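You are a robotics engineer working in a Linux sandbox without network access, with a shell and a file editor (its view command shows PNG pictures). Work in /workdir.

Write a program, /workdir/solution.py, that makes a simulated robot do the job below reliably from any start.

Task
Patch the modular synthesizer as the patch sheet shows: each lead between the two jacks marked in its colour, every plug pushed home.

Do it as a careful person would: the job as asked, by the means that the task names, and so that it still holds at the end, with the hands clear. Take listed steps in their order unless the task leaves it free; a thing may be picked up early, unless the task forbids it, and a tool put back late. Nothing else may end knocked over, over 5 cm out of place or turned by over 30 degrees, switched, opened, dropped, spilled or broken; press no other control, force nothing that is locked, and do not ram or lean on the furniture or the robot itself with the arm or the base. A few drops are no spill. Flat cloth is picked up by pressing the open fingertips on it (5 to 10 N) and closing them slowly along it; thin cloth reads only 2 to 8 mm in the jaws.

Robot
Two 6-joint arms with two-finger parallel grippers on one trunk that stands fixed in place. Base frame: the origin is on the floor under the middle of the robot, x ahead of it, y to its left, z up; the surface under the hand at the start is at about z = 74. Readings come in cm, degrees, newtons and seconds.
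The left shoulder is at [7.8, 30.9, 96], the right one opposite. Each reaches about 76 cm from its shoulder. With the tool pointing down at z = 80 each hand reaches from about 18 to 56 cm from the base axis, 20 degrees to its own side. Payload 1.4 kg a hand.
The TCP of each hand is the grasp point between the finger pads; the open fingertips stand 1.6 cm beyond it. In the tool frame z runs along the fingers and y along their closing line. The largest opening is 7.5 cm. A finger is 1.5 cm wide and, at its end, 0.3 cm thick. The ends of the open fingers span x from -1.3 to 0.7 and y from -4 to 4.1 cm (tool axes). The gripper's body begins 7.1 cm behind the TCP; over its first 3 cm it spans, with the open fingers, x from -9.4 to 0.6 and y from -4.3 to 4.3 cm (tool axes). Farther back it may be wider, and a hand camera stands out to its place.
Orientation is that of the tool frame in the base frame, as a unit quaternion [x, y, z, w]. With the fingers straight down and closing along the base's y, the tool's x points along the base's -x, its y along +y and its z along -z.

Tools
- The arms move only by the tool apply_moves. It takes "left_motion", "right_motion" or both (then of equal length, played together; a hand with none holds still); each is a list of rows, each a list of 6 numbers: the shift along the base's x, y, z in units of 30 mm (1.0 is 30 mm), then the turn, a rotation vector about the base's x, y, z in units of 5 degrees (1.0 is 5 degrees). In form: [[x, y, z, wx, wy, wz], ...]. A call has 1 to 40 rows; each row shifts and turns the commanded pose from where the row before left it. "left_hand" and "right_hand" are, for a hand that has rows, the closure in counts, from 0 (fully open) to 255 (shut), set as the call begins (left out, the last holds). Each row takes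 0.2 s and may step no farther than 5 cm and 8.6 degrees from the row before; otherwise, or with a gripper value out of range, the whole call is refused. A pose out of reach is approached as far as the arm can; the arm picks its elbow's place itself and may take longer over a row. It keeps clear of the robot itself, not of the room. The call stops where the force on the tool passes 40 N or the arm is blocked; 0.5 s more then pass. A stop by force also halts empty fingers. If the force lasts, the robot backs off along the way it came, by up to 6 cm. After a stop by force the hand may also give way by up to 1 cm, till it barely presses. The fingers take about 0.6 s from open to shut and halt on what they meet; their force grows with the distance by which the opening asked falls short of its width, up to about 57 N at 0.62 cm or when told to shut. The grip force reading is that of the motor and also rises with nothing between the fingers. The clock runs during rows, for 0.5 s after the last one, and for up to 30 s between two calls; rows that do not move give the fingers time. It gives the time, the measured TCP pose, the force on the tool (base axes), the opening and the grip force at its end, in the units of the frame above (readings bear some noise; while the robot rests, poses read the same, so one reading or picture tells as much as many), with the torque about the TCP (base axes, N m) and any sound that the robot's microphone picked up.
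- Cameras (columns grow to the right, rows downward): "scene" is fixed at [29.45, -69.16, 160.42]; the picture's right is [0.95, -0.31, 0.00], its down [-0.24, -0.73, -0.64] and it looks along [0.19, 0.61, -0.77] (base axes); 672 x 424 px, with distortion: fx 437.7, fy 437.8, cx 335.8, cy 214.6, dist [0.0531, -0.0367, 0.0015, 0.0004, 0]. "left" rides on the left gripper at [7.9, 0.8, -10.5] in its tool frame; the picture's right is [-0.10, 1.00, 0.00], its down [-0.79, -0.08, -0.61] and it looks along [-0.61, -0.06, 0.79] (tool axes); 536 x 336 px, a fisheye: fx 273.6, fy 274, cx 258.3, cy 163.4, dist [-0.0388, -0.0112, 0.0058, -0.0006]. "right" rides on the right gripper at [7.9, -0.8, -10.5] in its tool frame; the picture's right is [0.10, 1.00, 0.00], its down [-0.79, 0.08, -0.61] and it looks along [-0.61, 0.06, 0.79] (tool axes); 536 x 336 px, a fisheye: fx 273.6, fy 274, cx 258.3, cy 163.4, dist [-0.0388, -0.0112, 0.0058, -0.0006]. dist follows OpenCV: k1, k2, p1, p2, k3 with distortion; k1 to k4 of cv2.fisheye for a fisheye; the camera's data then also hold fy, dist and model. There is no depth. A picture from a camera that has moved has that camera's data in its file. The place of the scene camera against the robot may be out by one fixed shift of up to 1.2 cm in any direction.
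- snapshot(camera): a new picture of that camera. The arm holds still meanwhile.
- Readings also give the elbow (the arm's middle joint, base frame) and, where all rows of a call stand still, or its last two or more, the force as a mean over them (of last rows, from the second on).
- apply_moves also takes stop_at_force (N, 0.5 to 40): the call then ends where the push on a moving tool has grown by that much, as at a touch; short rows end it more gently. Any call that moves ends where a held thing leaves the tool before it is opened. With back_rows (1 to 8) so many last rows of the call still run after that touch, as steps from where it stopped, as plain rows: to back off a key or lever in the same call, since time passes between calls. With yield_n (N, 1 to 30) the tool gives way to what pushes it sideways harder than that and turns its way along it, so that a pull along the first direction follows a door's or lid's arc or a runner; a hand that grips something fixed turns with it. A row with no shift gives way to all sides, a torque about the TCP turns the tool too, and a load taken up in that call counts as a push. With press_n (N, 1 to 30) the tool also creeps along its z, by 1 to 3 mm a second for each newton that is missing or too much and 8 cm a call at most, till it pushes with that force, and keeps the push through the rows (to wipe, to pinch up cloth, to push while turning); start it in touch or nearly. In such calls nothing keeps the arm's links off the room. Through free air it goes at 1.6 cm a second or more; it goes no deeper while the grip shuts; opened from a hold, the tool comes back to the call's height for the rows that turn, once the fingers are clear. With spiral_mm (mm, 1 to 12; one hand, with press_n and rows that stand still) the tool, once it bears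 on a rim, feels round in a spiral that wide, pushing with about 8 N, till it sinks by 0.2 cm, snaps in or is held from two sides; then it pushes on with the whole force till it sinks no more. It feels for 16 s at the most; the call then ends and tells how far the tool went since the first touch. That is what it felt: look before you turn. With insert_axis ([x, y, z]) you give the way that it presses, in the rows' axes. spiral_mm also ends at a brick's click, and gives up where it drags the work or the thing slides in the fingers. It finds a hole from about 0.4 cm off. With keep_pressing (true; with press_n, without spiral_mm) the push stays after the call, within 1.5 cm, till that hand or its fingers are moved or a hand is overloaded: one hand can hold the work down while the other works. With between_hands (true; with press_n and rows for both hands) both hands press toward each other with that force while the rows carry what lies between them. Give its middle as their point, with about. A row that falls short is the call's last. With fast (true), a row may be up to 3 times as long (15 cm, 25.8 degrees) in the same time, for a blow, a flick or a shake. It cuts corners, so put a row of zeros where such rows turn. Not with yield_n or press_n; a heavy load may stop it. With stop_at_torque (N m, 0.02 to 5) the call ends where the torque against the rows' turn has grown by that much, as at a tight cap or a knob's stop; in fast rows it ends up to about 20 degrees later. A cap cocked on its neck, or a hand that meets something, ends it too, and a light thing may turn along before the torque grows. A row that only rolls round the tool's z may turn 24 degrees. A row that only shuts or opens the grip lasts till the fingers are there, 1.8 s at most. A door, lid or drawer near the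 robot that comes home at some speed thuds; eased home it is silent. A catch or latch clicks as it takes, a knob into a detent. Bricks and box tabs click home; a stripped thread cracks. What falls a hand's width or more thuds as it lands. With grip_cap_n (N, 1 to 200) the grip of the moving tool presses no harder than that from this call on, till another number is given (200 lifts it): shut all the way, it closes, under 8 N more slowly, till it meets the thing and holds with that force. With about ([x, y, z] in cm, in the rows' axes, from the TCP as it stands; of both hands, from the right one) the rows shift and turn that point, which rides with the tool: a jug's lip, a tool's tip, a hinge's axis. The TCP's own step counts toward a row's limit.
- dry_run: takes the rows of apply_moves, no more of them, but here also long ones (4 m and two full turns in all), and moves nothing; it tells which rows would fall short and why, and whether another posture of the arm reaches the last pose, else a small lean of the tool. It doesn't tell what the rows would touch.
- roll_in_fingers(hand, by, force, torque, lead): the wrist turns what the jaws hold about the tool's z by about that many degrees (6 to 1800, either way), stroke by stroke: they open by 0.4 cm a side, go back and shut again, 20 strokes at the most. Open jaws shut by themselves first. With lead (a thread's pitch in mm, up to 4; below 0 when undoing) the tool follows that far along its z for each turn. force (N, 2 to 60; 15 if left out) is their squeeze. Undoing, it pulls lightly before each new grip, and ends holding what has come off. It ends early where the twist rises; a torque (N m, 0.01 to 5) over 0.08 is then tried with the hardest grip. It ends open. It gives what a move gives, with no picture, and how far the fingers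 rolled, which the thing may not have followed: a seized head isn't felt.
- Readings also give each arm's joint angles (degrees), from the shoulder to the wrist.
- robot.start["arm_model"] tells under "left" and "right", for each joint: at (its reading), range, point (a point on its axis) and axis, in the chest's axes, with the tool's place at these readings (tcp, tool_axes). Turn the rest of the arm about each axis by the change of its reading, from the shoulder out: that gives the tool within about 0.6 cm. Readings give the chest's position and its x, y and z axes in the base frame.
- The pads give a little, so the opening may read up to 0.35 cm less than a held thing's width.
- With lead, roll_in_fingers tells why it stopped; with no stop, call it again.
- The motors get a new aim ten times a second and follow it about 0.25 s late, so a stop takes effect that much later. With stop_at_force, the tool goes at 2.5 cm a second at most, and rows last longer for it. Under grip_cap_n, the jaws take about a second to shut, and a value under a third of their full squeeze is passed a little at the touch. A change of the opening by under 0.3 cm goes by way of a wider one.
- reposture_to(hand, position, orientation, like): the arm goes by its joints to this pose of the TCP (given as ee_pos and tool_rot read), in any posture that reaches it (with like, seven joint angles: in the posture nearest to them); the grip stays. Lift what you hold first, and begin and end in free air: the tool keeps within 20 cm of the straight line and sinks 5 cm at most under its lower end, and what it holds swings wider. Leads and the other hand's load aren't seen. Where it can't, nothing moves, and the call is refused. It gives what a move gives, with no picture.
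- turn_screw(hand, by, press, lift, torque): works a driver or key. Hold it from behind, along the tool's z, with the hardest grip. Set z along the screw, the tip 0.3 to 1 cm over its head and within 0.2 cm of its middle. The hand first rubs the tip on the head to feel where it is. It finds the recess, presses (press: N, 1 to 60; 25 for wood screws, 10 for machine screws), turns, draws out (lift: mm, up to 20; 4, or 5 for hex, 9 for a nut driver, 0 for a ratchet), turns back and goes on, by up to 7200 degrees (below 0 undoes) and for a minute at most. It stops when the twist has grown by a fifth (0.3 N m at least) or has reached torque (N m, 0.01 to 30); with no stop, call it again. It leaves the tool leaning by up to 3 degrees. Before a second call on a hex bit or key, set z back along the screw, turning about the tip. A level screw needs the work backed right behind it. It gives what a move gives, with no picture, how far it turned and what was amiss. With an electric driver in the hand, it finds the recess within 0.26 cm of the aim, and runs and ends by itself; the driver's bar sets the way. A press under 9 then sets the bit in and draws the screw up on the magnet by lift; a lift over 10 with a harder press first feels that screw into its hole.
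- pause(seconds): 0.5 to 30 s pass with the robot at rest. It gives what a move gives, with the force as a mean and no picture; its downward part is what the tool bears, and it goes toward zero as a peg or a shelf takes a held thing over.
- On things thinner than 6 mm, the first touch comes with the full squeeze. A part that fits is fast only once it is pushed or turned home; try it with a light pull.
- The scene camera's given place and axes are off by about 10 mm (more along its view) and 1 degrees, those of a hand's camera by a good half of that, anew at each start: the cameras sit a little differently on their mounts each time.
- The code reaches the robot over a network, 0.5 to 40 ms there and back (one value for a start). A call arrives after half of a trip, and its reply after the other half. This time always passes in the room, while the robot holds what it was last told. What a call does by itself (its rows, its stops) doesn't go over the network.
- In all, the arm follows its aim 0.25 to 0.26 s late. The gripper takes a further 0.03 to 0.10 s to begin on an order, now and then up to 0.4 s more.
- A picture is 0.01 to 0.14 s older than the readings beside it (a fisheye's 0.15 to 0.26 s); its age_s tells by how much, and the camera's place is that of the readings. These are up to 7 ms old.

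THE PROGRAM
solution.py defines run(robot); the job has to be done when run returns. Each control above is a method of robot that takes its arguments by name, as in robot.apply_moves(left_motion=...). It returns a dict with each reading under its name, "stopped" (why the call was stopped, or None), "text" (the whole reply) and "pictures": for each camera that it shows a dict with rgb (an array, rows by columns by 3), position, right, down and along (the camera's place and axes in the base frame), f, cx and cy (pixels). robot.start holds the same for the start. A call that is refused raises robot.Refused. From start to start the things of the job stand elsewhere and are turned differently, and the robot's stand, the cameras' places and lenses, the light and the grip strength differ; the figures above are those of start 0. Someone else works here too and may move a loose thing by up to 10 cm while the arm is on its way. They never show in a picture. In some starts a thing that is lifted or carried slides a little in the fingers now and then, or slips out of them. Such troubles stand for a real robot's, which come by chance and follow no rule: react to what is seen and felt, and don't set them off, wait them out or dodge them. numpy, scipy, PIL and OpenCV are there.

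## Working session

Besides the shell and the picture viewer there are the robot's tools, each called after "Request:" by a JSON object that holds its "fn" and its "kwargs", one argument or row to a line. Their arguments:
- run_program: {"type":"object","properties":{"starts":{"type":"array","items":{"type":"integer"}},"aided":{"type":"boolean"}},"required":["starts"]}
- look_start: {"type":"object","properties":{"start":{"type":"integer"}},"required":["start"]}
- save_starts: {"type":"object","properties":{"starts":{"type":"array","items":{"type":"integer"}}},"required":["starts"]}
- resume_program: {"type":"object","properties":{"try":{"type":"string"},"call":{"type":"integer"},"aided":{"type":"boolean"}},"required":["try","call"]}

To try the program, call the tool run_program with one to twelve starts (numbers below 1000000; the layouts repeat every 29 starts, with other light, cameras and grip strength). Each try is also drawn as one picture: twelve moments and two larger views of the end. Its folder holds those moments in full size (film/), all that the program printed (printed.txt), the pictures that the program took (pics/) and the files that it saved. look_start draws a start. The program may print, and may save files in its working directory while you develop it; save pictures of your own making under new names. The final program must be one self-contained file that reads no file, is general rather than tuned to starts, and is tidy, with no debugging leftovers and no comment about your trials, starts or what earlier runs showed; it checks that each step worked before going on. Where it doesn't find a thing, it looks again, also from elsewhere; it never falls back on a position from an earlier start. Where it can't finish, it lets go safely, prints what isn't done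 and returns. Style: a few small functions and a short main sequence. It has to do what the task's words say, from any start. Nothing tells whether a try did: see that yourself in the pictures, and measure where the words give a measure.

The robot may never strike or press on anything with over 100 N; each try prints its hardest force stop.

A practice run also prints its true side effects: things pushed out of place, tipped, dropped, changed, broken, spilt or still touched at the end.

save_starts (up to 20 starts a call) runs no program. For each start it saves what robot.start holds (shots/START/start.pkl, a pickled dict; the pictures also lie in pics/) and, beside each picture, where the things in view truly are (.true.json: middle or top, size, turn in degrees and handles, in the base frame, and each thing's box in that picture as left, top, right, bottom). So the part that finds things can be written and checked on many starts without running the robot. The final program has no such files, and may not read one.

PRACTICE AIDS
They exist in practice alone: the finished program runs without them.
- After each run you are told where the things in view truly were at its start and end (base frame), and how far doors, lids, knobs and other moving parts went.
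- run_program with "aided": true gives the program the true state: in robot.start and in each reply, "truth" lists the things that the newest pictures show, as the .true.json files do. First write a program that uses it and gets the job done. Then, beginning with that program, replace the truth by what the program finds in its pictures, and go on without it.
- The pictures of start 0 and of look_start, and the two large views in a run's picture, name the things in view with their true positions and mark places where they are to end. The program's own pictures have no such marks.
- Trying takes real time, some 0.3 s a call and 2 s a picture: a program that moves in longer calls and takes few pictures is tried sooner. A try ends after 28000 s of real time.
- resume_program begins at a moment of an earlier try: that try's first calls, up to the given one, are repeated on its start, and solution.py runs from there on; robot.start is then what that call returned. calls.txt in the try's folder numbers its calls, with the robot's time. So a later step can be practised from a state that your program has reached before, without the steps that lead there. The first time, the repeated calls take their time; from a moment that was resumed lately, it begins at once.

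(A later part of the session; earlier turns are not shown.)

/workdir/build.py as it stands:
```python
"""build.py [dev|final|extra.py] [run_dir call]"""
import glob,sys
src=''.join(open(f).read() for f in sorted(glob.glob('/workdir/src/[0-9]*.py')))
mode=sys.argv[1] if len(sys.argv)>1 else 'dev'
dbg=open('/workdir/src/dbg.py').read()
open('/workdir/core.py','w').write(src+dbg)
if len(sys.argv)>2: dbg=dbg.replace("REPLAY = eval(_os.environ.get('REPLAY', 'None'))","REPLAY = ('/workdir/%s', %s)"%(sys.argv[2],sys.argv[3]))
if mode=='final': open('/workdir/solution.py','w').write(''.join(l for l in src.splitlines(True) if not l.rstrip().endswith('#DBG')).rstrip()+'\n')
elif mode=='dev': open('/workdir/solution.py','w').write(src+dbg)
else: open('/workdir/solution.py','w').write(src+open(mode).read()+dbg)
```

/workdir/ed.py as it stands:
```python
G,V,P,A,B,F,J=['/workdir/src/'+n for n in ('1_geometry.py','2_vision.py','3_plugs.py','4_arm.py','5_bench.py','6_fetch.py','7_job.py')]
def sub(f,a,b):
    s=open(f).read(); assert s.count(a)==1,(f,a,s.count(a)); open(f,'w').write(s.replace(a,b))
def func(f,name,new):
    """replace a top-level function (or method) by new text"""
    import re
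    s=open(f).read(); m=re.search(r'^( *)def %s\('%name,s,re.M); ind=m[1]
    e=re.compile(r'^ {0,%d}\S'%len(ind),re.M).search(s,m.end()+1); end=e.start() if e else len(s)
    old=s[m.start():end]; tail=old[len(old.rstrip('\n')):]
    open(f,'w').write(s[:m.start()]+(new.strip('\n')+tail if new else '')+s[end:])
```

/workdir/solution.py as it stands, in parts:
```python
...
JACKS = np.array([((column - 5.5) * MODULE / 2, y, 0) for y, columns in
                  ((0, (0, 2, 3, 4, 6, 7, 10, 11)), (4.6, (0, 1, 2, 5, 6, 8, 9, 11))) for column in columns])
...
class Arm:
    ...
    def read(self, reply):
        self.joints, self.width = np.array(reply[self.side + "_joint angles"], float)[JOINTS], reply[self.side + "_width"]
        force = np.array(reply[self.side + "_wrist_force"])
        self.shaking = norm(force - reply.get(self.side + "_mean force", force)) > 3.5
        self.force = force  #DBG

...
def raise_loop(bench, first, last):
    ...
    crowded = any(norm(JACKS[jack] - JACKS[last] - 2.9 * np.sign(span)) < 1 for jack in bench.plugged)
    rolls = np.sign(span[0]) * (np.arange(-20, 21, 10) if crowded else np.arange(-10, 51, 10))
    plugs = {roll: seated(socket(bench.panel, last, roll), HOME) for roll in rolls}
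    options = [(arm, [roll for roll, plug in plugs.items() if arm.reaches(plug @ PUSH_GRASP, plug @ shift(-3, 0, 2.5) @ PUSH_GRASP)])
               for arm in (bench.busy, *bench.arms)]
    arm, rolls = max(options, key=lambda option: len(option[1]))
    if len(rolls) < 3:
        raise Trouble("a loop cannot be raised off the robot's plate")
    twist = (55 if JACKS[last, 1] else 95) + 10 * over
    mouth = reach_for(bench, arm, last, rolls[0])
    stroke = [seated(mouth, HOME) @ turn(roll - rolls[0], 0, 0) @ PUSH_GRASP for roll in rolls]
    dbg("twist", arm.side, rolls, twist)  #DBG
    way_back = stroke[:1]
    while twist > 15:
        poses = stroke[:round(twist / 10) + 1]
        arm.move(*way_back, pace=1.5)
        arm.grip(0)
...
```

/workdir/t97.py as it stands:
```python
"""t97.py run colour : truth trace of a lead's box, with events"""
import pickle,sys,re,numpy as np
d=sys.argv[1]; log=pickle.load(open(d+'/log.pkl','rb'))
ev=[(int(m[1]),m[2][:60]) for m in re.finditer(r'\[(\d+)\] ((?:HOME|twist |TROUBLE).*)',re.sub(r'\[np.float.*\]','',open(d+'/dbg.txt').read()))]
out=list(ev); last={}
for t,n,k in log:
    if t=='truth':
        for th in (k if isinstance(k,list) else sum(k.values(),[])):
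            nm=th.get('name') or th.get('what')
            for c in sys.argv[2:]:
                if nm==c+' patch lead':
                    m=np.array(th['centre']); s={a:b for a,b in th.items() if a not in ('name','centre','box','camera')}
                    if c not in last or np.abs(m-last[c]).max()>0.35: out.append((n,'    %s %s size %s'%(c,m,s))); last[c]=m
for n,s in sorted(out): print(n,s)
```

```bash
cd /workdir && cat show.py | head -20; python3 show.py runs/040_start315 195 230 | cut -c1-230; echo ------; python3 show.py runs/040_start321 466 495 | cut -c1-230
```

```text
"""show.py dir from to [colour] [exclude regex]"""
import pickle,sys,re
d=sys.argv[1]; a,b=int(sys.argv[2]),int(sys.argv[3]); name=sys.argv[4] if len(sys.argv)>4 else None; ex=sys.argv[5] if len(sys.argv)>5 else 'XXX'
T={}
try:
    for l in pickle.load(open(d+'/log.pkl','rb')):
        if l[0]=='truth' and name: T[l[1]]=[(*t['centre'],round(t['yaw']+90),t['tilt']) for t in l[2] if t['name']==name+' plug']
except Exception as e: print(e)
last=None
for line in open(d+'/dbg.txt'):
    n=int(line[1:line.index(']')]) if line[0]=='[' else -1
    if not a<=n<=b or "None ['stops so far" in line: continue
    if ' dq ' in line: line=line[:line.index(' dq ')]+line[line.index(' F '):]
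    if not re.search(ex,line): print(re.sub(r'\s+',' ',line.rstrip()).replace('[ ','[')[:200])
    if n in T and T[n]!=last: print('    TRUE',T[n]); last=T[n]
[196] marks 0
[196] laid 0.94 [-0.22 0.47 -0.06 0.01 0.3 -12.65]
[198] move right 12 [44.66 -18.12 95.31] err [0.07 0.17 0.31] [0.1 -0.56 0.14] F [-0.3 -0.7 -3.6] w 3.19
[200] move right 5 [47.3 -23.49 98.86] err [0.16 0.05 -0.14] [0.06 -0.24 -0.47] F [-11.4 -1.4 -4.1] w 7.49
[201] marks 30
[201] errors right [-0.07 -0.25 0.51 -0.75 1.44 0.1 -0.32 0.39 0.27] miss [0.1 -0.09 0.16 0.05 0.56 -0.41] chi 3.76
[201] spot blue 1.00 0.95 [48.92 -18.42 75.6 ] -50.00
[201] lookout blue right 1
[201] plan [-4.52 -25.78 75.6 ] -47.24 [(396, 'left', 9, -20, (-10, 15))]
[202] move right 11 [25.04 -52.38 100.06] err [0.04 -0.38 0.06] [-0.31 -0.35 -0.12] F [5.2 -4.6 3.1] w 7.49
[203] move left 33 [42.9 -14.95 85.05] err [-0.56 0.15 -1.02] [1.88 0.46 0.22] F [-1.9 1.3 -2.5] w 3.69
[204] marks 13
[204] errors left [0.26 0.17 0.93 -0.89 -1.06 0.39 0.32 0.32 0.43] miss [-0.4 -0.13 -0.23 0.37 -0.25 -0.43] chi 6.54
[204] plug 0.97 [48.32 -16.93 75.82] [-0.03 1.06 0. ] -50.90
[204] flanks 0.00 0.00
[205] move left 6 [47.33 -15.8 80.74] err [-0.08 0.3 -0.7 ] [0.54 0.42 0.29] F [9.8 -10.1 -1.6] w 3.69
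[206] marks 7
[206] plug 0.97 [48.25 -16.92 76.1 ] [-0.04 1.01 0. ] -51.24
[206] flanks 0.00 0.00
[207] move left 10 [48.26 -17.38 77.64] err [-0. -0.15 0.54] [-0.45 -0.03 0.62] F [1.4 -0.4 2.3] w 3.69
[208] move left 3 [48.52 -17.23 77.31] err [0.25 -0.01 0.5 ] [-0.5 -0.39 0.29] F [-1.7 1.2 3.1] w 1.81
[209] poise 0
[211] move left 48 [46.06 22. 92.32] err [0.19 -0.02 0.14] [0.17 -0.52 -0.04] F [-1.3 -1. 1.2] w 1.16
[212] marks 21
[212] errors left [0.22 0.14 0.7 -0.98 -1.09 0.44 0.32 0.35 0.45] miss [0.17 0.09 0.2 -0.27 0.5 0.06] chi 3.72
[212] held 0.46 True 1.16 [0.03 -0.09 1.7 ] [48.36 -0.16] tip [-4.46 -0.18 -0.17]
[212] TROUBLE the blue plug and its jack are not in sight
[213] move left 5 [42.83 21.8 97.39] err [0.03 -0.23 0.04] [-0.17 0.03 0.38] F [7.2 0.9 1.2] w 1.15
[216] move left 45 [48.24 -17.57 78.07] err [-0.27 -0.34 0.47] [0.16 -0.25 -0.52] F [0.7 -0.8 3.5] w 1.04
[219] move left 11 [44.64 -17.76 94.94] err [-0.19 -0.2 -0.06] [-0.11 0.11 -0.25] F [-0.8 2.1 -4.1] w 2.45
[221] move left 12 [43.11 15.12 98.98] err [-0.09 -0.14 -0.02] [-0.15 0.02 -0.04] F [8.7 -3.2 3.6] w 7.44
[222] marks 26
[222] errors left [0.21 0.09 0.65 -1.05 -1.04 0.45 0.32 0.36 0.45] miss [0.05 -0.03 0.04 -0. 0.39 0.04] chi 0.90
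[223] move left 6 [38.65 0.33 98.82] err [-0.51 -0.35 -0.18] [0.16 0.31 -0.54] F [-7.8 7.8 -4.5] w 7.44
[224] marks 28
[224] errors left [0.36 0.02 0.77 -0.93 -1.09 0.47 0.33 0.41 0.42] miss [-0.27 -0.08 0.04 -0.06 -0.16 -0.25] chi 3.34
[224] final
[224] final
[224] seen yellow 2 [0.76 0.7 ]
[224] seen yellow 4 [0.81 0.62]
[224] seen purple 6 [0.52 0.66]
[224] seen purple 5 [0.81 0.72]
[224] seen blue 13 [0.82 0.68]
[225] move left 17 [24.73 51.93 100.13] err [-0.27 -0.07 0.13] [0.23 -0.34 0.1 ] F [4.4 4. 1.8] w 7.44
[226] move right 14 [47.17 -23.14 98.69] err [0.04 0.4 -0.31] [0.19 -0.03 0.15] F [-10.6 -2.2 -3.1] w 7.49
[227] marks 28
[227] errors right [-0.15 -0.28 0.54 -0.71 1.4 0.06 -0.33 0.39 0.26] miss [-0.08 0.1 0. 0.17 -0.02 -0.03] chi 1.03
[227] spot blue 0.95 0.93 [48.62 -18.89 75.6 ] -40.00
[227] spot blue 0.63 0.64 [41.42 7.21 75.6 ] 40.00
[227] lookout blue right 1
[227] plan [-5.14 -26.38 75.6 ] -41.70 [(426, 'left', 9, -20, (0, 8))]
[228] move right 11 [25.02 -52.03 100.18] err [0.02 -0.03 0.18] [-0.28 -0.29 -0.07] F [4.8 -4.9 2.8] w 7.49
[229] move left 33 [41.51 -15.72 84.92] err [-0.51 -0.03 -0.68] [0.59 0.43 -0.53] F [8. -12.4 0.5] w 3.47
[230] marks 11
[230] errors left [0.39 0.23 0.8 -0.86 -1.1 0.4 0.31 0.41 0.44] miss [-0.23 -0.02 -0.19 0.15 -0.39 -0.35] chi 2.65
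[230] plug 0.95 [47.28 -18.22 75.88] [0.21 4. -0.01] -37.82
[230] flanks 0.00 0.00
------
[466] move left 3 [31.76 42.88 76.63] err [-0.23 -0.07 0.73] [0.01 0.4 -0.15] F [-6.4 -3.4 8.3] w 1.79
[467] move left 4 [31.73 42.88 76.59] err [-0.27 -0.07 1.29] [-0.13 0.43 -0.05] F [-4.4 -2. 14.5] w 1.80
[468] move left 5 [31.76 42.9 76.57] err [-0.24 -0.05 1.76] [-0.13 0.43 -0.05] F [-4.6 -1.3 19.8] w 1.80
[470] move left 22 [38.31 42.98 76.65] err [-0.19 0.1 0.25] [-0.01 0.06 -0.06] F [-0.6 -0.1 4.1] w 1.30
[472] marks 0
[472] laid 0.79 [-0.6 -0.55 -0.11 -0.09 1.31 10.29]
[473] move left 34 [37.36 42.05 76.99] err [0.34 0.26 0.45] [0.49 -1.23 0.2 ] F [1.8 -0.6 5.6] w 1.82
[474] move left 3 [37.63 42.05 76.94] err [0.62 0.25 0.7 ] [0.53 -1.97 -0.11] F [-2.2 -1.7 6.7] w 1.82
[475] move left 5 [38.32 42.37 76.88] err [1.31 0.58 1.24] [1.26 -3.51 -0.03] F [-2.3 -2.1 6.1] w 1.81
[476] move left 6 [38.56 42.41 76.85] err [1.55 0.61 1.71] [1.88 -4.66 -0.08] F [-0.5 0.5 8.3] w 1.81
[477] poise 0
[479] move left 42 [28.93 12.84 92.09] err [0.26 -0.24 -0.12] [-0.08 -0.33 0.23] F [6.8 -2.7 0.4] w 1.30
[480] marks 16
[480] errors left [2.44 -0.17 0.78 -0.52 0.52 2.71 1. 0.87 0.25] miss [0.19 -0.21 -0.13 0.71 0.35 0.08] chi 8.15
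[480] held 0.85 True 1.30 [2.89 0.02 1.03] [53.96 0. ] tip [-6.91 0.02 -0.15]
[480] TROUBLE the hand cannot bring a plug to its jack
[481] move left 6 [25.89 12.96 96.94] err [0.25 -0. 0.02] [-0.01 -0.4 -0.01] F [0.3 1.2 -4. ] w 1.30
[484] move left 47 [38.55 42.39 76.93] err [-0.01 -0.02 -0.22] [-0.27 0.44 -0.5 ] F [-3.1 -1.7 5.9] w 1.30
[487] move left 13 [35.51 42.41 95.09] err [0.09 -0.01 0.09] [0.36 -0.63 -0.19] F [0.1 -1.3 -4. ] w 2.41
[489] move left 11 [26.19 21.91 98.83] err [0.21 0.08 -0.17] [0.12 0.37 -0.03] F [-3.5 3.1 -4.6] w 7.50
[490] marks 19
[490] errors left [2.51 -0.29 0.69 -0.5 0.46 2.7 0.98 0.88 0.24] miss [-0.07 0.04 0.1 -0.35 0.44 -0.14] chi 2.59
[491] move left 6 [24.58 7.75 98.84] err [-0.09 -0.14 -0.16] [0.26 0.36 -0.31] F [-2.6 5.3 -2.9] w 7.50
[492] marks 20
[492] errors left [2.62 -0.21 0.8 -0.35 0.61 2.63 0.98 0.9 0.22] miss [-0.19 -0.13 -0.15 0.71 0.2 -0.44] chi 6.19
[492] final
[492] final
[492] seen yellow 2 [0.74 0.82]
[492] seen yellow 4 [0.81 0.33]
[492] seen purple 6 [0.8 0.23]
[492] seen purple 5 [0.91 0.83]
[492] seen blue 13 [0.89 0.82]
[492] seen blue 9 [0.68 0.29]
[492] seen orange 15 [0.61 0.61]
[492] seen orange 14 [0.4 0.56]
[492] seen red 8 [0.68 0.19]
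[492] seen red 10 [0.55 0.79]
[492] seen green 11 [0.79 0.78]
[493] move left 14 [30.42 46.73 99.05] err [0.1 0.2 0.05] [0.14 -0. 0.31] F [4.7 3.2 2.6] w 7.50
[494] marks 22
[494] errors left [2.49 -0.25 0.69 -0.29 0.23 2.69 0.99 0.91 0.24] miss [0.06 0. 0.12 -1.01 0.73 0.48] chi 13.66
[494] spot green 1.00 0.95 [37.43 41.52 75.6 ] 40.00
[494] spot green 0.65 0.19 [33.38 38.67 75.6 ] -150.00
[494] spot green 0.62 0.44 [24.83 28.92 75.6 ] -140.00
[494] spot green 0.56 0.00 [19.28 16.32 75.6 ] 90.00
[494] spot green 0.52 0.44 [29.63 33.27 75.6 ] -120.00
[494] lookout green left 1
[494] plan [3.06 26.55 75.6 ] 35.87 [(296, 'left', 12, 0, (0, -15))]
[495] move left 11 [30.29 40.8 85.39] err [-0.07 0.04 -0.21] [-0.45 0.54 -0.06] F [0.1 1.3 3.8] w 3.70
```

```bash
cd /workdir && python3 - <<'E'
from ed import *
sub(J,"twist = (55 if JACKS[last, 1] else 95) + 10 * over","twist = (70 if JACKS[last, 1] else 140) + 10 * over")
E
python3 build.py dev && cp -r src src_041 && python3 -c "import ast;ast.parse(open('solution.py').read())" && python3 -c "
for s in (308,325,321,322,332,341,342,350,354,326,351,361,366): print(s, s%29)"
```

```text
308 18
325 6
321 2
322 3
332 13
341 22
342 23
350 2
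354 6
326 7
351 3
361 13
366 18
```

Request:
{"fn": "run_program", "kwargs": {
  "starts": [308,325,321,322,332,341,342,350,354,326,351,366],
  "aided": true
}}

```text
start 308: the program ran to its end; ended at 863 s after 448 calls; force stops 0; side effects: sy yellow is still touched; picture: runs/041_start308/film.png
truly, at the start (base frame, cm): red patch lead middle [31.5, 49.0, 75.2]; red plug middle [46.1, 51.1, 75.6], turned -90.0 degrees; red plug middle [46.1, 46.9, 75.6], turned -90.0 degrees; blue patch lead middle [33.3, -12.0, 75.2]; blue plug middle [47.8, -9.6, 75.6], turned -89.0 degrees; blue plug middle [47.9, -13.8, 75.6], turned -89.0 degrees; yellow patch lead middle [31.5, 40.6, 75.2]; yellow plug middle [46.1, 42.7, 75.6], turned -90.0 degrees; yellow plug middle [46.1, 38.5, 75.6], turned -90.0 degrees; green patch lead middle [31.5, 57.4, 75.2]; green plug middle [46.1, 59.5, 75.6], turned -90.0 degrees; green plug middle [46.1, 55.3, 75.6], turned -90.0 degrees; purple patch lead middle [33.7, -28.8, 75.2]; purple plug middle [48.2, -26.4, 75.6], turned -89.0 degrees; purple plug middle [48.3, -30.6, 75.6], turned -89.0 degrees; orange patch lead middle [33.5, -20.4, 75.2]
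truly, at the end (base frame, cm): red patch lead middle [27.4, 27.0, 87.6]; red plug middle [39.2, 24.8, 83.4], turned -30.0 degrees; red plug middle [39.0, 30.6, 83.4], turned -83.0 degrees; blue patch lead middle [29.4, 16.5, 88.9]; blue plug middle [39.9, 7.4, 83.4], turned -97.0 degrees; blue plug middle [39.1, 27.7, 83.4], turned -151.0 degrees; yellow patch lead middle [24.4, 16.6, 86.3]; yellow plug middle [35.9, 13.1, 80.7], turned 81.0 degrees; yellow plug middle [35.6, 21.7, 80.7], turned -84.0 degrees; green patch lead middle [28.3, 17.5, 89.3]; green plug middle [39.7, 13.2, 83.4], turned -82.0 degrees; green plug middle [39.6, 16.1, 83.4], turned -87.0 degrees; purple patch lead middle [28.3, 11.0, 87.4]; purple plug middle [36.4, 1.5, 80.7], turned -101.0 degrees; purple plug middle [36.0, 10.1, 80.7], turned 64.0 degrees; orange patch lead middle [28.4, 1.5, 87.6]
Every lead is patched and home.
real time 1345 s, cpu 83 s

start 325: the program ran to its end; ended at 1070 s after 531 calls; force stops 0; side effects: none; picture: runs/041_start325/film.png
truly, at the start (base frame, cm): red patch lead middle [26.5, 59.0, 75.2]; red plug middle [41.1, 61.1, 75.6], turned -90.0 degrees; red plug middle [41.1, 56.9, 75.6], turned -90.0 degrees; blue patch lead middle [29.6, -1.7, 75.2]; blue plug middle [44.1, 0.6, 75.6], turned -89.0 degrees; blue plug middle [44.2, -3.6, 75.6], turned -89.0 degrees; yellow patch lead middle [26.5, 50.6, 75.2]; yellow plug middle [41.1, 52.7, 75.6], turned -90.0 degrees; yellow plug middle [41.1, 48.5, 75.6], turned -90.0 degrees; green patch lead middle [26.5, 67.4, 75.2]; green plug middle [41.1, 69.5, 75.6], turned -90.0 degrees; green plug middle [41.1, 65.3, 75.6], turned -90.0 degrees; purple patch lead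 middle [29.8, -18.5, 75.2]; purple plug middle [44.4, -16.2, 75.6], turned -89.0 degrees; purple plug middle [44.4, -20.4, 75.6], turned -89.0 degrees; orange patch lead middle [29.7, -10.1, 75.2]
truly, at the end (base frame, cm): red patch lead middle [25.6, 38.1, 88.7]; red plug middle [37.0, 35.4, 83.4], turned 65.0 degrees; red plug middle [37.4, 41.2, 83.4], turned -83.0 degrees; blue patch lead middle [26.4, 27.9, 89.0]; blue plug middle [35.8, 18.0, 83.4], turned -100.0 degrees; blue plug middle [37.2, 38.3, 83.4], turned -109.0 degrees; yellow patch lead middle [22.5, 29.6, 89.5]; yellow plug middle [32.4, 24.1, 80.7], turned 139.0 degrees; yellow plug middle [33.1, 32.7, 80.7], turned -85.0 degrees; green patch lead middle [24.8, 26.4, 90.6]; green plug middle [36.2, 23.8, 83.4], turned 23.0 degrees; green plug middle [36.4, 26.7, 83.4], turned -95.0 degrees; purple patch lead middle [24.7, 22.7, 87.6]; purple plug middle [31.6, 12.5, 80.7], turned -100.0 degrees; purple plug middle [32.3, 21.2, 80.7], turned 47.0 degrees; orange patch lead middle [23.9, 13.9, 89.3]
Every lead is patched and home.
real time 1398 s, cpu 85 s

start 321: the program ran to its end; ended at 1029 s after 522 calls; force stops 0; side effects: none; picture: runs/041_start321/film.png
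truly, at the start (base frame, cm): red patch lead middle [28.2, 48.4, 75.2]; red plug middle [42.7, 51.1, 75.6], turned -88.0 degrees; red plug middle [42.9, 46.9, 75.6], turned -88.0 degrees; blue patch lead middle [26.8, -12.9, 75.2]; blue plug middle [41.1, -9.3, 75.6], turned -84.0 degrees; blue plug middle [41.5, -13.5, 75.6], turned -84.0 degrees; yellow patch lead middle [28.5, 40.0, 75.2]; yellow plug middle [43.0, 42.7, 75.6], turned -88.0 degrees; yellow plug middle [43.2, 38.5, 75.6], turned -88.0 degrees; green patch lead middle [27.9, 56.8, 75.2]; green plug middle [42.4, 59.5, 75.6], turned -88.0 degrees; green plug middle [42.6, 55.3, 75.6], turned -88.0 degrees; purple patch lead middle [28.4, -29.6, 75.2]; purple plug middle [42.8, -26.1, 75.6], turned -84.0 degrees; purple plug middle [43.2, -30.2, 75.6], turned -84.0 degrees; orange patch lead middle [27.6, -21.3, 75.2]
truly, at the end (base frame, cm): red patch lead middle [22.8, 26.6, 89.1]; red plug middle [34.2, 24.7, 83.4], turned 68.0 degrees; red plug middle [34.5, 30.4, 83.4], turned -90.0 degrees; blue patch lead middle [24.0, 18.0, 88.8]; blue plug middle [33.3, 7.3, 83.4], turned -102.0 degrees; blue plug middle [34.3, 27.5, 83.4], turned 155.0 degrees; yellow patch lead middle [18.9, 18.2, 87.7]; yellow plug middle [29.8, 13.3, 80.7], turned 130.0 degrees; yellow plug middle [30.3, 21.9, 80.7], turned -89.0 degrees; green patch lead middle [22.2, 15.9, 90.4]; green plug middle [33.6, 13.1, 83.4], turned 38.0 degrees; green plug middle [33.7, 16.0, 83.4], turned -93.0 degrees; purple patch lead middle [19.2, 5.9, 89.5]; purple plug middle [29.3, 1.7, 80.7], turned -99.0 degrees; purple plug middle [29.7, 10.3, 80.7], turned -5.0 degrees; orange patch lead middle [21.5, 2.7, 89.3]
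Every lead is patched and home.
real time 1400 s, cpu 85 s

start 322: the program ran to its end; ended at 984 s after 501 calls; force stops 0; side effects: none; picture: runs/041_start322/film.png
truly, at the start (base frame, cm): red patch lead middle [26.5, 59.0, 75.2]; red plug middle [41.1, 61.1, 75.6], turned -90.0 degrees; red plug middle [41.1, 56.9, 75.6], turned -90.0 degrees; blue patch lead middle [27.9, -4.2, 75.2]; blue plug middle [41.9, 0.5, 75.6], turned -80.0 degrees; blue plug middle [42.6, -3.7, 75.6], turned -80.0 degrees; yellow patch lead middle [26.5, 50.6, 75.2]; yellow plug middle [41.1, 52.7, 75.6], turned -90.0 degrees; yellow plug middle [41.1, 48.5, 75.6], turned -90.0 degrees; green patch lead middle [26.5, 67.4, 75.2]; green plug middle [41.1, 69.5, 75.6], turned -90.0 degrees; green plug middle [41.1, 65.3, 75.6], turned -90.0 degrees; purple patch lead middle [30.9, -20.7, 75.2]; purple plug middle [44.9, -16.1, 75.6], turned -80.0 degrees; purple plug middle [45.6, -20.2, 75.6], turned -80.0 degrees; orange patch lead middle [29.4, -12.5, 75.2]
truly, at the end (base frame, cm): red patch lead middle [24.7, 35.9, 89.6]; red plug middle [36.4, 35.1, 83.4], turned 65.0 degrees; red plug middle [35.8, 40.8, 83.5], turned -85.0 degrees; blue patch lead middle [27.3, 26.8, 88.9]; blue plug middle [38.0, 17.7, 83.4], turned -90.0 degrees; blue plug middle [36.1, 37.9, 83.4], turned -129.0 degrees; yellow patch lead middle [22.4, 26.0, 88.1]; yellow plug middle [33.7, 23.2, 80.7], turned 121.0 degrees; yellow plug middle [32.8, 31.8, 80.8], turned -85.0 degrees; green patch lead middle [25.7, 26.1, 89.8]; green plug middle [37.5, 23.5, 83.4], turned 9.0 degrees; green plug middle [37.2, 26.4, 83.4], turned -83.0 degrees; purple patch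 lead middle [23.6, 15.4, 88.5]; purple plug middle [34.8, 11.6, 80.7], turned -82.0 degrees; purple plug middle [34.0, 20.2, 80.7], turned 57.0 degrees; orange patch lead middle [26.9, 11.4, 88.8]
Every lead is patched and home.
real time 1215 s, cpu 88 s

start 332: the program ran to its end; ended at 872 s after 450 calls; force stops 0; side effects: none; picture: runs/041_start332/film.png
truly, at the start (base frame, cm): red patch lead middle [32.3, 59.2, 75.2]; red plug middle [46.9, 61.1, 75.6], turned -91.0 degrees; red plug middle [46.8, 56.9, 75.6], turned -91.0 degrees; blue patch lead middle [31.2, -0.3, 75.2]; blue plug middle [45.9, 0.2, 75.6], turned -96.0 degrees; blue plug middle [45.4, -4.0, 75.6], turned -96.0 degrees; yellow patch lead middle [32.1, 50.8, 75.2]; yellow plug middle [46.8, 52.7, 75.6], turned -91.0 degrees; yellow plug middle [46.7, 48.5, 75.6], turned -91.0 degrees; green patch lead middle [32.4, 67.6, 75.2]; green plug middle [47.0, 69.5, 75.6], turned -91.0 degrees; green plug middle [46.9, 65.3, 75.6], turned -91.0 degrees; purple patch lead middle [29.4, -17.0, 75.2]; purple plug middle [44.1, -16.5, 75.6], turned -96.0 degrees; purple plug middle [43.7, -20.7, 75.6], turned -96.0 degrees; orange patch lead middle [30.3, -8.7, 75.2]
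truly, at the end (base frame, cm): red patch lead middle [28.1, 38.1, 88.1]; red plug middle [39.8, 35.8, 83.4], turned -36.0 degrees; red plug middle [39.8, 41.6, 83.4], turned -79.0 degrees; blue patch lead middle [30.0, 28.3, 88.5]; blue plug middle [40.0, 18.5, 83.4], turned -86.0 degrees; blue plug middle [39.7, 38.7, 83.5], turned -142.0 degrees; yellow patch lead middle [24.9, 28.1, 87.2]; yellow plug middle [36.1, 24.2, 80.7], turned 115.0 degrees; yellow plug middle [36.1, 32.9, 80.7], turned -84.0 degrees; green patch lead middle [28.2, 27.6, 88.7]; green plug middle [39.9, 24.2, 83.4], turned -68.0 degrees; green plug middle [39.9, 27.1, 83.4], turned -90.0 degrees; purple patch lead middle [25.2, 17.8, 88.0]; purple plug middle [36.2, 12.6, 80.7], turned -91.0 degrees; purple plug middle [36.2, 21.3, 80.7], turned 76.0 degrees; orange patch lead middle [28.2, 12.7, 87.7]
Every lead is patched and home.
real time 1057 s, cpu 83 s

start 341: the program ran to its end; ended at 872 s after 455 calls; force stops 0; side effects: none; picture: runs/041_start341/film.png
truly, at the start (base frame, cm): red patch lead middle [31.5, 59.0, 75.2]; red plug middle [46.1, 61.1, 75.6], turned -90.0 degrees; red plug middle [46.1, 56.9, 75.6], turned -90.0 degrees; blue patch lead middle [34.2, -0.2, 75.2]; blue plug middle [48.9, 1.5, 75.6], turned -91.0 degrees; blue plug middle [48.8, -2.7, 75.6], turned -91.0 degrees; yellow patch lead middle [31.5, 50.6, 75.2]; yellow plug middle [46.1, 52.7, 75.6], turned -90.0 degrees; yellow plug middle [46.1, 48.5, 75.6], turned -90.0 degrees; green patch lead middle [31.5, 67.4, 75.2]; green plug middle [46.1, 69.5, 75.6], turned -90.0 degrees; green plug middle [46.1, 65.3, 75.6], turned -90.0 degrees; purple patch lead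 middle [33.8, -17.0, 75.2]; purple plug middle [48.4, -15.3, 75.6], turned -91.0 degrees; purple plug middle [48.3, -19.5, 75.6], turned -91.0 degrees; orange patch lead middle [34.0, -8.6, 75.2]
truly, at the end (base frame, cm): red patch lead middle [27.0, 37.4, 87.8]; red plug middle [38.9, 35.5, 83.4], turned -33.0 degrees; red plug middle [38.5, 41.2, 83.4], turned -86.0 degrees; blue patch lead middle [29.5, 27.6, 88.2]; blue plug middle [39.9, 18.1, 83.4], turned -96.0 degrees; blue plug middle [38.7, 38.3, 83.4], turned -142.0 degrees; yellow patch lead middle [24.3, 27.1, 87.0]; yellow plug middle [35.8, 23.7, 80.7], turned 92.0 degrees; yellow plug middle [35.3, 32.3, 80.7], turned -88.0 degrees; green patch lead middle [27.7, 26.6, 88.5]; green plug middle [39.6, 23.9, 83.4], turned -74.0 degrees; green plug middle [39.4, 26.8, 83.4], turned -83.0 degrees; purple patch lead middle [25.1, 17.0, 87.3]; purple plug middle [36.5, 12.1, 80.7], turned -107.0 degrees; purple plug middle [36.0, 20.8, 80.7], turned 72.0 degrees; orange patch lead middle [28.5, 11.8, 87.8]
Every lead is patched and home.
real time 1111 s, cpu 80 s

start 342: the program ran to its end; ended at 871 s after 456 calls; force stops 0; side effects: none; picture: runs/041_start342/film.png
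truly, at the start (base frame, cm): red patch lead middle [32.1, 59.1, 75.2]; red plug middle [46.7, 61.1, 75.6], turned -90.0 degrees; red plug middle [46.7, 56.9, 75.6], turned -90.0 degrees; blue patch lead middle [31.5, -0.6, 75.2]; blue plug middle [46.1, 1.5, 75.6], turned -90.0 degrees; blue plug middle [46.1, -2.7, 75.6], turned -90.0 degrees; yellow patch lead middle [32.0, 50.7, 75.2]; yellow plug middle [46.7, 52.7, 75.6], turned -90.0 degrees; yellow plug middle [46.6, 48.5, 75.6], turned -90.0 degrees; green patch lead middle [32.2, 67.5, 75.2]; green plug middle [46.8, 69.5, 75.6], turned -90.0 degrees; green plug middle [46.7, 65.3, 75.6], turned -90.0 degrees; purple patch lead middle [31.5, -17.4, 75.2]; purple plug middle [46.1, -15.3, 75.6], turned -90.0 degrees; purple plug middle [46.1, -19.5, 75.6], turned -90.0 degrees; orange patch lead middle [31.5, -9.0, 75.2]
truly, at the end (base frame, cm): red patch lead middle [30.8, 38.9, 88.0]; red plug middle [42.3, 35.5, 83.4], turned -44.0 degrees; red plug middle [42.8, 41.2, 83.4], turned -91.0 degrees; blue patch lead middle [31.9, 28.9, 88.0]; blue plug middle [40.9, 18.2, 83.4], turned -101.0 degrees; blue plug middle [42.5, 38.3, 83.4], turned -154.0 degrees; yellow patch lead middle [26.6, 29.0, 86.4]; yellow plug middle [37.6, 24.2, 80.7], turned 56.0 degrees; yellow plug middle [38.3, 32.9, 80.8], turned -86.0 degrees; green patch lead middle [29.8, 27.6, 88.4]; green plug middle [41.4, 23.9, 83.4], turned -89.0 degrees; green plug middle [41.6, 26.8, 83.4], turned -99.0 degrees; purple patch lead middle [26.1, 18.8, 87.3]; purple plug middle [36.7, 12.7, 80.7], turned -101.0 degrees; purple plug middle [37.4, 21.3, 80.7], turned 50.0 degrees; orange patch lead middle [28.8, 13.5, 88.0]
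Every lead is patched and home.
real time 1103 s, cpu 84 s

start 350: the program ran to its end; ended at 1113 s after 571 calls; force stops 0; side effects: none; picture: runs/041_start350/film.png
truly, at the start (base frame, cm): red patch lead middle [28.2, 48.4, 75.2]; red plug middle [42.7, 51.1, 75.6], turned -88.0 degrees; red plug middle [42.9, 46.9, 75.6], turned -88.0 degrees; blue patch lead middle [26.8, -12.9, 75.2]; blue plug middle [41.1, -9.3, 75.6], turned -84.0 degrees; blue plug middle [41.5, -13.5, 75.6], turned -84.0 degrees; yellow patch lead middle [28.5, 40.0, 75.2]; yellow plug middle [43.0, 42.7, 75.6], turned -88.0 degrees; yellow plug middle [43.2, 38.5, 75.6], turned -88.0 degrees; green patch lead middle [27.9, 56.8, 75.2]; green plug middle [42.4, 59.5, 75.6], turned -88.0 degrees; green plug middle [42.6, 55.3, 75.6], turned -88.0 degrees; purple patch lead middle [28.4, -29.6, 75.2]; purple plug middle [42.8, -26.1, 75.6], turned -84.0 degrees; purple plug middle [43.2, -30.2, 75.6], turned -84.0 degrees; orange patch lead middle [27.6, -21.3, 75.2]
truly, at the end (base frame, cm): red patch lead middle [22.7, 27.2, 89.0]; red plug middle [34.2, 24.7, 83.4], turned 70.0 degrees; red plug middle [34.4, 30.4, 83.4], turned -95.0 degrees; blue patch lead middle [24.1, 18.1, 89.6]; blue plug middle [33.3, 7.3, 83.4], turned -104.0 degrees; blue plug middle [34.3, 27.5, 83.4], turned 144.0 degrees; yellow patch lead middle [19.5, 18.3, 89.0]; yellow plug middle [29.8, 13.3, 80.7], turned 156.0 degrees; yellow plug middle [30.3, 21.9, 80.7], turned -83.0 degrees; green patch lead middle [21.9, 15.1, 89.6]; green plug middle [33.6, 13.1, 83.4], turned 30.0 degrees; green plug middle [33.7, 16.0, 83.4], turned -92.0 degrees; purple patch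 lead middle [18.5, 6.0, 87.8]; purple plug middle [29.3, 1.7, 80.7], turned -90.0 degrees; purple plug middle [29.7, 10.3, 80.7], turned 23.0 degrees; orange patch lead middle [21.5, 2.7, 89.2]
Every lead is patched and home.
real time 1552 s, cpu 88 s

start 354: the program ran to its end; ended at 1068 s after 535 calls; force stops 0; side effects: none; picture: runs/041_start354/film.png
truly, at the start (base frame, cm): red patch lead middle [26.5, 59.0, 75.2]; red plug middle [41.1, 61.1, 75.6], turned -90.0 degrees; red plug middle [41.1, 56.9, 75.6], turned -90.0 degrees; blue patch lead middle [29.6, -1.7, 75.2]; blue plug middle [44.1, 0.6, 75.6], turned -89.0 degrees; blue plug middle [44.2, -3.6, 75.6], turned -89.0 degrees; yellow patch lead middle [26.5, 50.6, 75.2]; yellow plug middle [41.1, 52.7, 75.6], turned -90.0 degrees; yellow plug middle [41.1, 48.5, 75.6], turned -90.0 degrees; green patch lead middle [26.5, 67.4, 75.2]; green plug middle [41.1, 69.5, 75.6], turned -90.0 degrees; green plug middle [41.1, 65.3, 75.6], turned -90.0 degrees; purple patch lead middle [29.8, -18.5, 75.2]; purple plug middle [44.4, -16.2, 75.6], turned -89.0 degrees; purple plug middle [44.4, -20.4, 75.6], turned -89.0 degrees; orange patch lead middle [29.7, -10.1, 75.2]
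truly, at the end (base frame, cm): red patch lead middle [25.6, 37.9, 89.1]; red plug middle [37.0, 35.4, 83.4], turned 64.0 degrees; red plug middle [37.4, 41.1, 83.4], turned -93.0 degrees; blue patch lead middle [26.7, 28.8, 89.0]; blue plug middle [35.8, 18.1, 83.4], turned -100.0 degrees; blue plug middle [37.2, 38.3, 83.4], turned -150.0 degrees; yellow patch lead middle [21.8, 29.0, 88.2]; yellow plug middle [32.4, 24.1, 80.7], turned 134.0 degrees; yellow plug middle [33.1, 32.7, 80.7], turned -92.0 degrees; green patch lead middle [24.9, 27.2, 90.3]; green plug middle [36.2, 23.8, 83.4], turned 21.0 degrees; green plug middle [36.4, 26.7, 83.4], turned -97.0 degrees; purple patch lead middle [20.8, 17.4, 87.0]; purple plug middle [31.6, 12.5, 80.7], turned -94.0 degrees; purple plug middle [32.2, 21.2, 80.7], turned 61.0 degrees; orange patch lead middle [23.9, 13.8, 89.0]
Every lead is patched and home.
real time 1347 s, cpu 81 s

start 326: the program ran to its end; ended at 809 s after 437 calls; force stops 0; side effects: none; picture: runs/041_start326/film.png
truly, at the start (base frame, cm): red patch lead middle [36.5, 54.0, 75.2]; red plug middle [51.1, 56.1, 75.6], turned -90.0 degrees; red plug middle [51.1, 51.9, 75.6], turned -90.0 degrees; blue patch lead middle [35.6, -5.6, 75.2]; blue plug middle [50.2, -3.6, 75.6], turned -90.0 degrees; blue plug middle [50.2, -7.8, 75.6], turned -90.0 degrees; yellow patch lead middle [36.5, 45.6, 75.2]; yellow plug middle [51.1, 47.7, 75.6], turned -90.0 degrees; yellow plug middle [51.1, 43.5, 75.6], turned -90.0 degrees; green patch lead middle [36.5, 62.4, 75.2]; green plug middle [51.1, 64.5, 75.6], turned -90.0 degrees; green plug middle [51.1, 60.3, 75.6], turned -90.0 degrees; purple patch lead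 middle [35.5, -22.4, 75.2]; purple plug middle [50.1, -20.4, 75.6], turned -90.0 degrees; purple plug middle [50.1, -24.6, 75.6], turned -90.0 degrees; orange patch lead middle [35.5, -14.0, 75.2]
truly, at the end (base frame, cm): red patch lead middle [40.3, 33.7, 89.1]; red plug middle [51.9, 30.8, 83.4], turned -52.0 degrees; red plug middle [52.1, 36.5, 83.4], turned -83.0 degrees; blue patch lead middle [41.8, 23.8, 88.6]; blue plug middle [51.2, 13.4, 83.4], turned -83.0 degrees; blue plug middle [52.0, 33.6, 83.4], turned -130.0 degrees; yellow patch lead middle [36.3, 23.9, 86.4]; yellow plug middle [47.6, 19.3, 80.7], turned -58.0 degrees; yellow plug middle [48.0, 28.0, 80.7], turned -91.0 degrees; green patch lead middle [39.6, 21.4, 89.3]; green plug middle [51.4, 19.2, 83.4], turned -64.0 degrees; green plug middle [51.4, 22.1, 83.5], turned -91.0 degrees; purple patch lead middle [35.9, 12.5, 84.9]; purple plug middle [47.2, 7.7, 80.7], turned -129.0 degrees; purple plug middle [47.5, 16.4, 80.7], turned -101.0 degrees; orange patch lead middle [39.2, 7.4, 88.5]
Every lead is patched and home.
real time 1023 s, cpu 83 s

start 351: the program ran to its end; ended at 968 s after 499 calls; force stops 0; side effects: none; picture: runs/041_start351/film.png
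truly, at the start (base frame, cm): red patch lead middle [26.5, 59.0, 75.2]; red plug middle [41.1, 61.1, 75.6], turned -90.0 degrees; red plug middle [41.1, 56.9, 75.6], turned -90.0 degrees; blue patch lead middle [27.9, -4.2, 75.2]; blue plug middle [41.9, 0.5, 75.6], turned -80.0 degrees; blue plug middle [42.6, -3.7, 75.6], turned -80.0 degrees; yellow patch lead middle [26.5, 50.6, 75.2]; yellow plug middle [41.1, 52.7, 75.6], turned -90.0 degrees; yellow plug middle [41.1, 48.5, 75.6], turned -90.0 degrees; green patch lead middle [26.5, 67.4, 75.2]; green plug middle [41.1, 69.5, 75.6], turned -90.0 degrees; green plug middle [41.1, 65.3, 75.6], turned -90.0 degrees; purple patch lead middle [30.9, -20.7, 75.2]; purple plug middle [44.9, -16.1, 75.6], turned -80.0 degrees; purple plug middle [45.6, -20.2, 75.6], turned -80.0 degrees; orange patch lead middle [29.4, -12.5, 75.2]
truly, at the end (base frame, cm): red patch lead middle [24.8, 35.7, 89.4]; red plug middle [36.4, 35.1, 83.4], turned 64.0 degrees; red plug middle [35.9, 40.8, 83.4], turned -75.0 degrees; blue patch lead middle [27.3, 26.8, 88.4]; blue plug middle [38.0, 17.7, 83.4], turned -88.0 degrees; blue plug middle [36.1, 37.9, 83.4], turned -122.0 degrees; yellow patch lead middle [22.2, 26.3, 87.2]; yellow plug middle [33.7, 23.2, 80.7], turned 88.0 degrees; yellow plug middle [32.9, 31.8, 80.7], turned -89.0 degrees; green patch lead middle [25.5, 24.6, 89.5]; green plug middle [37.5, 23.5, 83.4], turned -4.0 degrees; green plug middle [37.2, 26.4, 83.4], turned -86.0 degrees; purple patch lead middle [23.4, 15.6, 87.7]; purple plug middle [34.8, 11.6, 80.7], turned -104.0 degrees; purple plug middle [34.0, 20.2, 80.7], turned 63.0 degrees; orange patch lead middle [26.9, 11.5, 88.9]
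Every lead is patched and home.
real time 1270 s, cpu 85 s

start 366: the program ran to its end; ended at 879 s after 458 calls; force stops 1, the hardest at 40 N; side effects: none; picture: runs/041_start366/film.png
truly, at the start (base frame, cm): red patch lead middle [31.5, 49.0, 75.2]; red plug middle [46.1, 51.1, 75.6], turned -90.0 degrees; red plug middle [46.1, 46.9, 75.6], turned -90.0 degrees; blue patch lead middle [33.3, -12.0, 75.2]; blue plug middle [47.8, -9.6, 75.6], turned -89.0 degrees; blue plug middle [47.9, -13.8, 75.6], turned -89.0 degrees; yellow patch lead middle [31.5, 40.6, 75.2]; yellow plug middle [46.1, 42.7, 75.6], turned -90.0 degrees; yellow plug middle [46.1, 38.5, 75.6], turned -90.0 degrees; green patch lead middle [31.5, 57.4, 75.2]; green plug middle [46.1, 59.5, 75.6], turned -90.0 degrees; green plug middle [46.1, 55.3, 75.6], turned -90.0 degrees; purple patch lead middle [33.7, -28.8, 75.2]; purple plug middle [48.2, -26.4, 75.6], turned -89.0 degrees; purple plug middle [48.3, -30.6, 75.6], turned -89.0 degrees; orange patch lead middle [33.5, -20.4, 75.2]
truly, at the end (base frame, cm): red patch lead middle [27.4, 26.7, 88.5]; red plug middle [39.2, 24.8, 83.4], turned -31.0 degrees; red plug middle [39.0, 30.6, 83.4], turned -88.0 degrees; blue patch lead middle [29.6, 17.1, 88.5]; blue plug middle [39.9, 7.4, 83.4], turned -94.0 degrees; blue plug middle [39.1, 27.7, 83.4], turned -143.0 degrees; yellow patch lead middle [24.5, 16.7, 86.9]; yellow plug middle [35.9, 13.1, 80.7], turned 106.0 degrees; yellow plug middle [35.6, 21.7, 80.7], turned -83.0 degrees; green patch lead middle [27.7, 15.1, 89.2]; green plug middle [39.6, 13.2, 83.4], turned -82.0 degrees; green plug middle [39.5, 16.1, 83.4], turned -82.0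 degrees; purple patch lead middle [25.1, 6.2, 87.8]; purple plug middle [36.3, 1.5, 80.7], turned -91.0 degrees; purple plug middle [36.0, 10.2, 80.7], turned 70.0 degrees; orange patch lead middle [28.3, 1.6, 87.7]
the left arm stopped short
Every lead is patched and home.
real time 1158 s, cpu 83 s
```

```bash
cd /workdir && python3 t98.py 'runs/041*' | grep -E "yellow|purple"; grep -H TROUBLE runs/041*/dbg.txt; python3 t97.py runs/041_start308 yellow | cut -c1-330 | head -50
```

```text
041_start308 yellow 166 | x15.2 z85.9/85.9 | x15.6 z89.1/90.6 | x15.3 z86.6/88.0
041_start321 yellow 222 | x9.5 z85.8/86.1 | x11.2 z92.2/92.8 | x9.9 z89.9/89.9
041_start321 purple 233 | x8.6 z86.0/86.5 | x11.5 z93.3/94.6 | x11.1 z92.6/93.9
041_start322 yellow 194 | x12.7 z85.9/86.2 | x14.3 z92.9/93.4 | x13.4 z90.2/91.3
041_start322 purple 183 | x13.8 z85.9/86.3 | x15.8 z92.7/93.2 | x15.1 z91.2/92.2
041_start325 yellow 202 | x12.2 z85.9/86.4 | x15.0 z93.8/94.9 | x14.5 z92.8/93.9
041_start332 yellow 165 | x15.6 z85.9/86.5 | x16.2 z90.6/91.7 | x15.7 z88.3/89.8
041_start332 purple 163 | x15.6 z85.9/86.3 | x16.8 z91.4/92.8 | x16.4 z90.0/91.4
041_start341 yellow 165 | x15.1 z85.8/86.0 | x15.4 z89.3/90.9 | x15.2 z87.7/89.4
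041_start341 purple 160 | x15.6 z86.0/86.6 | x16.4 z89.5/90.6 | x15.9 z88.4/89.4
041_start342 purple 152 | x16.3 z85.7/86.4 | x17.1 z89.8/91.3 | x16.9 z88.8/89.7
041_start350 yellow 222 | x9.5 z85.9/86.4 | x11.4 z92.3/93.3 | x11.0 z91.2/92.7
041_start350 purple 233 | x8.8 z85.9/86.3 | x10.3 z90.6/91.7 | x9.6 z90.2/90.2
041_start351 yellow 195 | x12.8 z85.9/85.9 | x13.3 z89.5/91.0 | x13.1 z88.4/89.9
041_start351 purple 183 | x13.7 z86.0/86.6 | x14.8 z90.7/90.7 | x14.3 z89.5/90.0
041_start354 yellow 202 | x12.2 z85.9/86.3 | x14.4 z92.7/93.9 | x13.0 z90.5/90.5
041_start354 purple 206 | x11.3 z85.8/86.0 | x12.0 z89.6/90.9 | x11.6 z88.4/89.7
041_start366 yellow 166 | x15.2 z85.9/86.4 | x15.6 z89.5/91.0 | x15.3 z87.5/88.9
041_start366 purple 165 | x15.5 z85.9/86.4 | x16.6 z90.8/92.2 | x16.3 z89.4/90.9
runs/041_start366/dbg.txt:[411] TROUBLE the left arm stopped short
1     yellow [31.5 40.6 75.2] size {'corners': [[22.0, 39.3, 75.1], [42.4, 38.5, 75.6], [42.4, 42.7, 75.6], [21.9, 42.0, 75.1]], 'top_z': 75.6}
23     yellow [26.4 29.7 81.1] size {'corners': [[29.5, 21.6, 89.9], [39.1, 39.2, 75.6], [39.1, 39.2, 75.6], [19.3, 28.4, 78.9]], 'top_z': 91.7}
25     yellow [26.7 29.8 79.2] size {'corners': [[31.2, 21.4, 86.2], [39.1, 39.1, 75.6], [39.1, 39.1, 75.6], [19.1, 28.7, 76.6]], 'top_z': 88.0}
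29     yellow [26.7 30.2 78.8] size {'corners': [[31.8, 21.6, 85.1], [39.0, 39.4, 75.6], [39.0, 39.4, 75.6], [18.9, 29.3, 76.5]], 'top_z': 86.9}
39     yellow [27.1 30.1 78.5] size {'corners': [[33.0, 21.7, 84.2], [39.0, 39.3, 75.6], [21.0, 31.9, 74.2], [19.1, 29.0, 76.4]], 'top_z': 86.1}
42 HOME yellow 2
53     yellow [27.2 30.5 78.4] size {'corners': [[33.4, 21.7, 83.7], [39.1, 39.6, 75.6], [20.9, 32.4, 74.2], [19.1, 29.7, 76.0]], 'top_z': 85.7}
54     yellow [23.  19.  89.5] size {'corners': [[30.0, 12.8, 92.4], [33.4, 21.7, 83.7], [15.0, 22.3, 88.0], [15.0, 19.9, 88.9]], 'top_z': 94.6}
55     yellow [22.7 19.7 88.4] size {'corners': [[29.1, 13.1, 90.6], [33.4, 21.7, 83.7], [15.0, 23.7, 86.5], [14.7, 21.5, 87.6]], 'top_z': 92.8}
57     yellow [23.  19.2 86.6] size {'corners': [[31.2, 13.0, 85.9], [33.4, 21.7, 83.7], [14.3, 22.6, 86.0], [14.1, 20.5, 86.6]], 'top_z': 88.0}
61     yellow [23.3 18.5 86.3] size {'corners': [[31.9, 12.9, 84.9], [33.4, 21.7, 83.7], [14.3, 21.1, 86.0], [14.3, 19.0, 86.5]], 'top_z': 87.3}
70     yellow [23.7 18.2 86.3] size {'corners': [[32.7, 13.0, 84.6], [33.4, 21.7, 83.7], [15.0, 20.5, 85.8], [14.6, 17.9, 86.1]], 'top_z': 87.3}
73     yellow [24.  17.7 86.1] size {'corners': [[14.9, 16.7, 86.0], [33.3, 13.0, 84.0], [33.4, 21.7, 83.7], [15.1, 19.3, 85.9]], 'top_z': 86.9}
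76     yellow [24.2 17.3 86.1] size {'corners': [[15.2, 15.9, 85.9], [33.7, 13.0, 83.7], [33.4, 21.7, 83.7], [15.3, 18.5, 85.9]], 'top_z': 86.8}
76 HOME yellow 4
79 twist left  166.39
88     yellow [24.4 16.8 86.5] size {'corners': [[15.5, 16.0, 87.9], [33.8, 12.9, 83.8], [33.4, 21.6, 83.7], [15.2, 17.8, 86.7]], 'top_z': 88.0}
94     yellow [24.6 16.9 87.6] size {'corners': [[16.2, 16.6, 90.7], [33.8, 13.0, 83.8], [33.4, 21.6, 83.7], [15.6, 18.0, 89.1]], 'top_z': 90.8}
126 HOME purple 6
162 HOME purple 5
165 twist left  165.49
218 HOME blue 13
235     yellow [24.5 16.7 86.7] size {'corners': [[15.7, 16.4, 88.7], [33.8, 13.0, 83.8], [33.4, 21.6, 83.7], [15.3, 17.8, 87.1]], 'top_z': 88.9}
259 HOME blue 9
287 HOME red 8
315 HOME red 10
347 HOME orange 15
382 HOME orange 14
397     yellow [24.4 16.6 86.3] size {'corners': [[15.7, 16.2, 88.1], [33.8, 13.0, 83.8], [33.4, 21.6, 83.7], [15.3, 17.7, 86.6]], 'top_z': 88.2}
411 HOME green 11
442 HOME green 12
```

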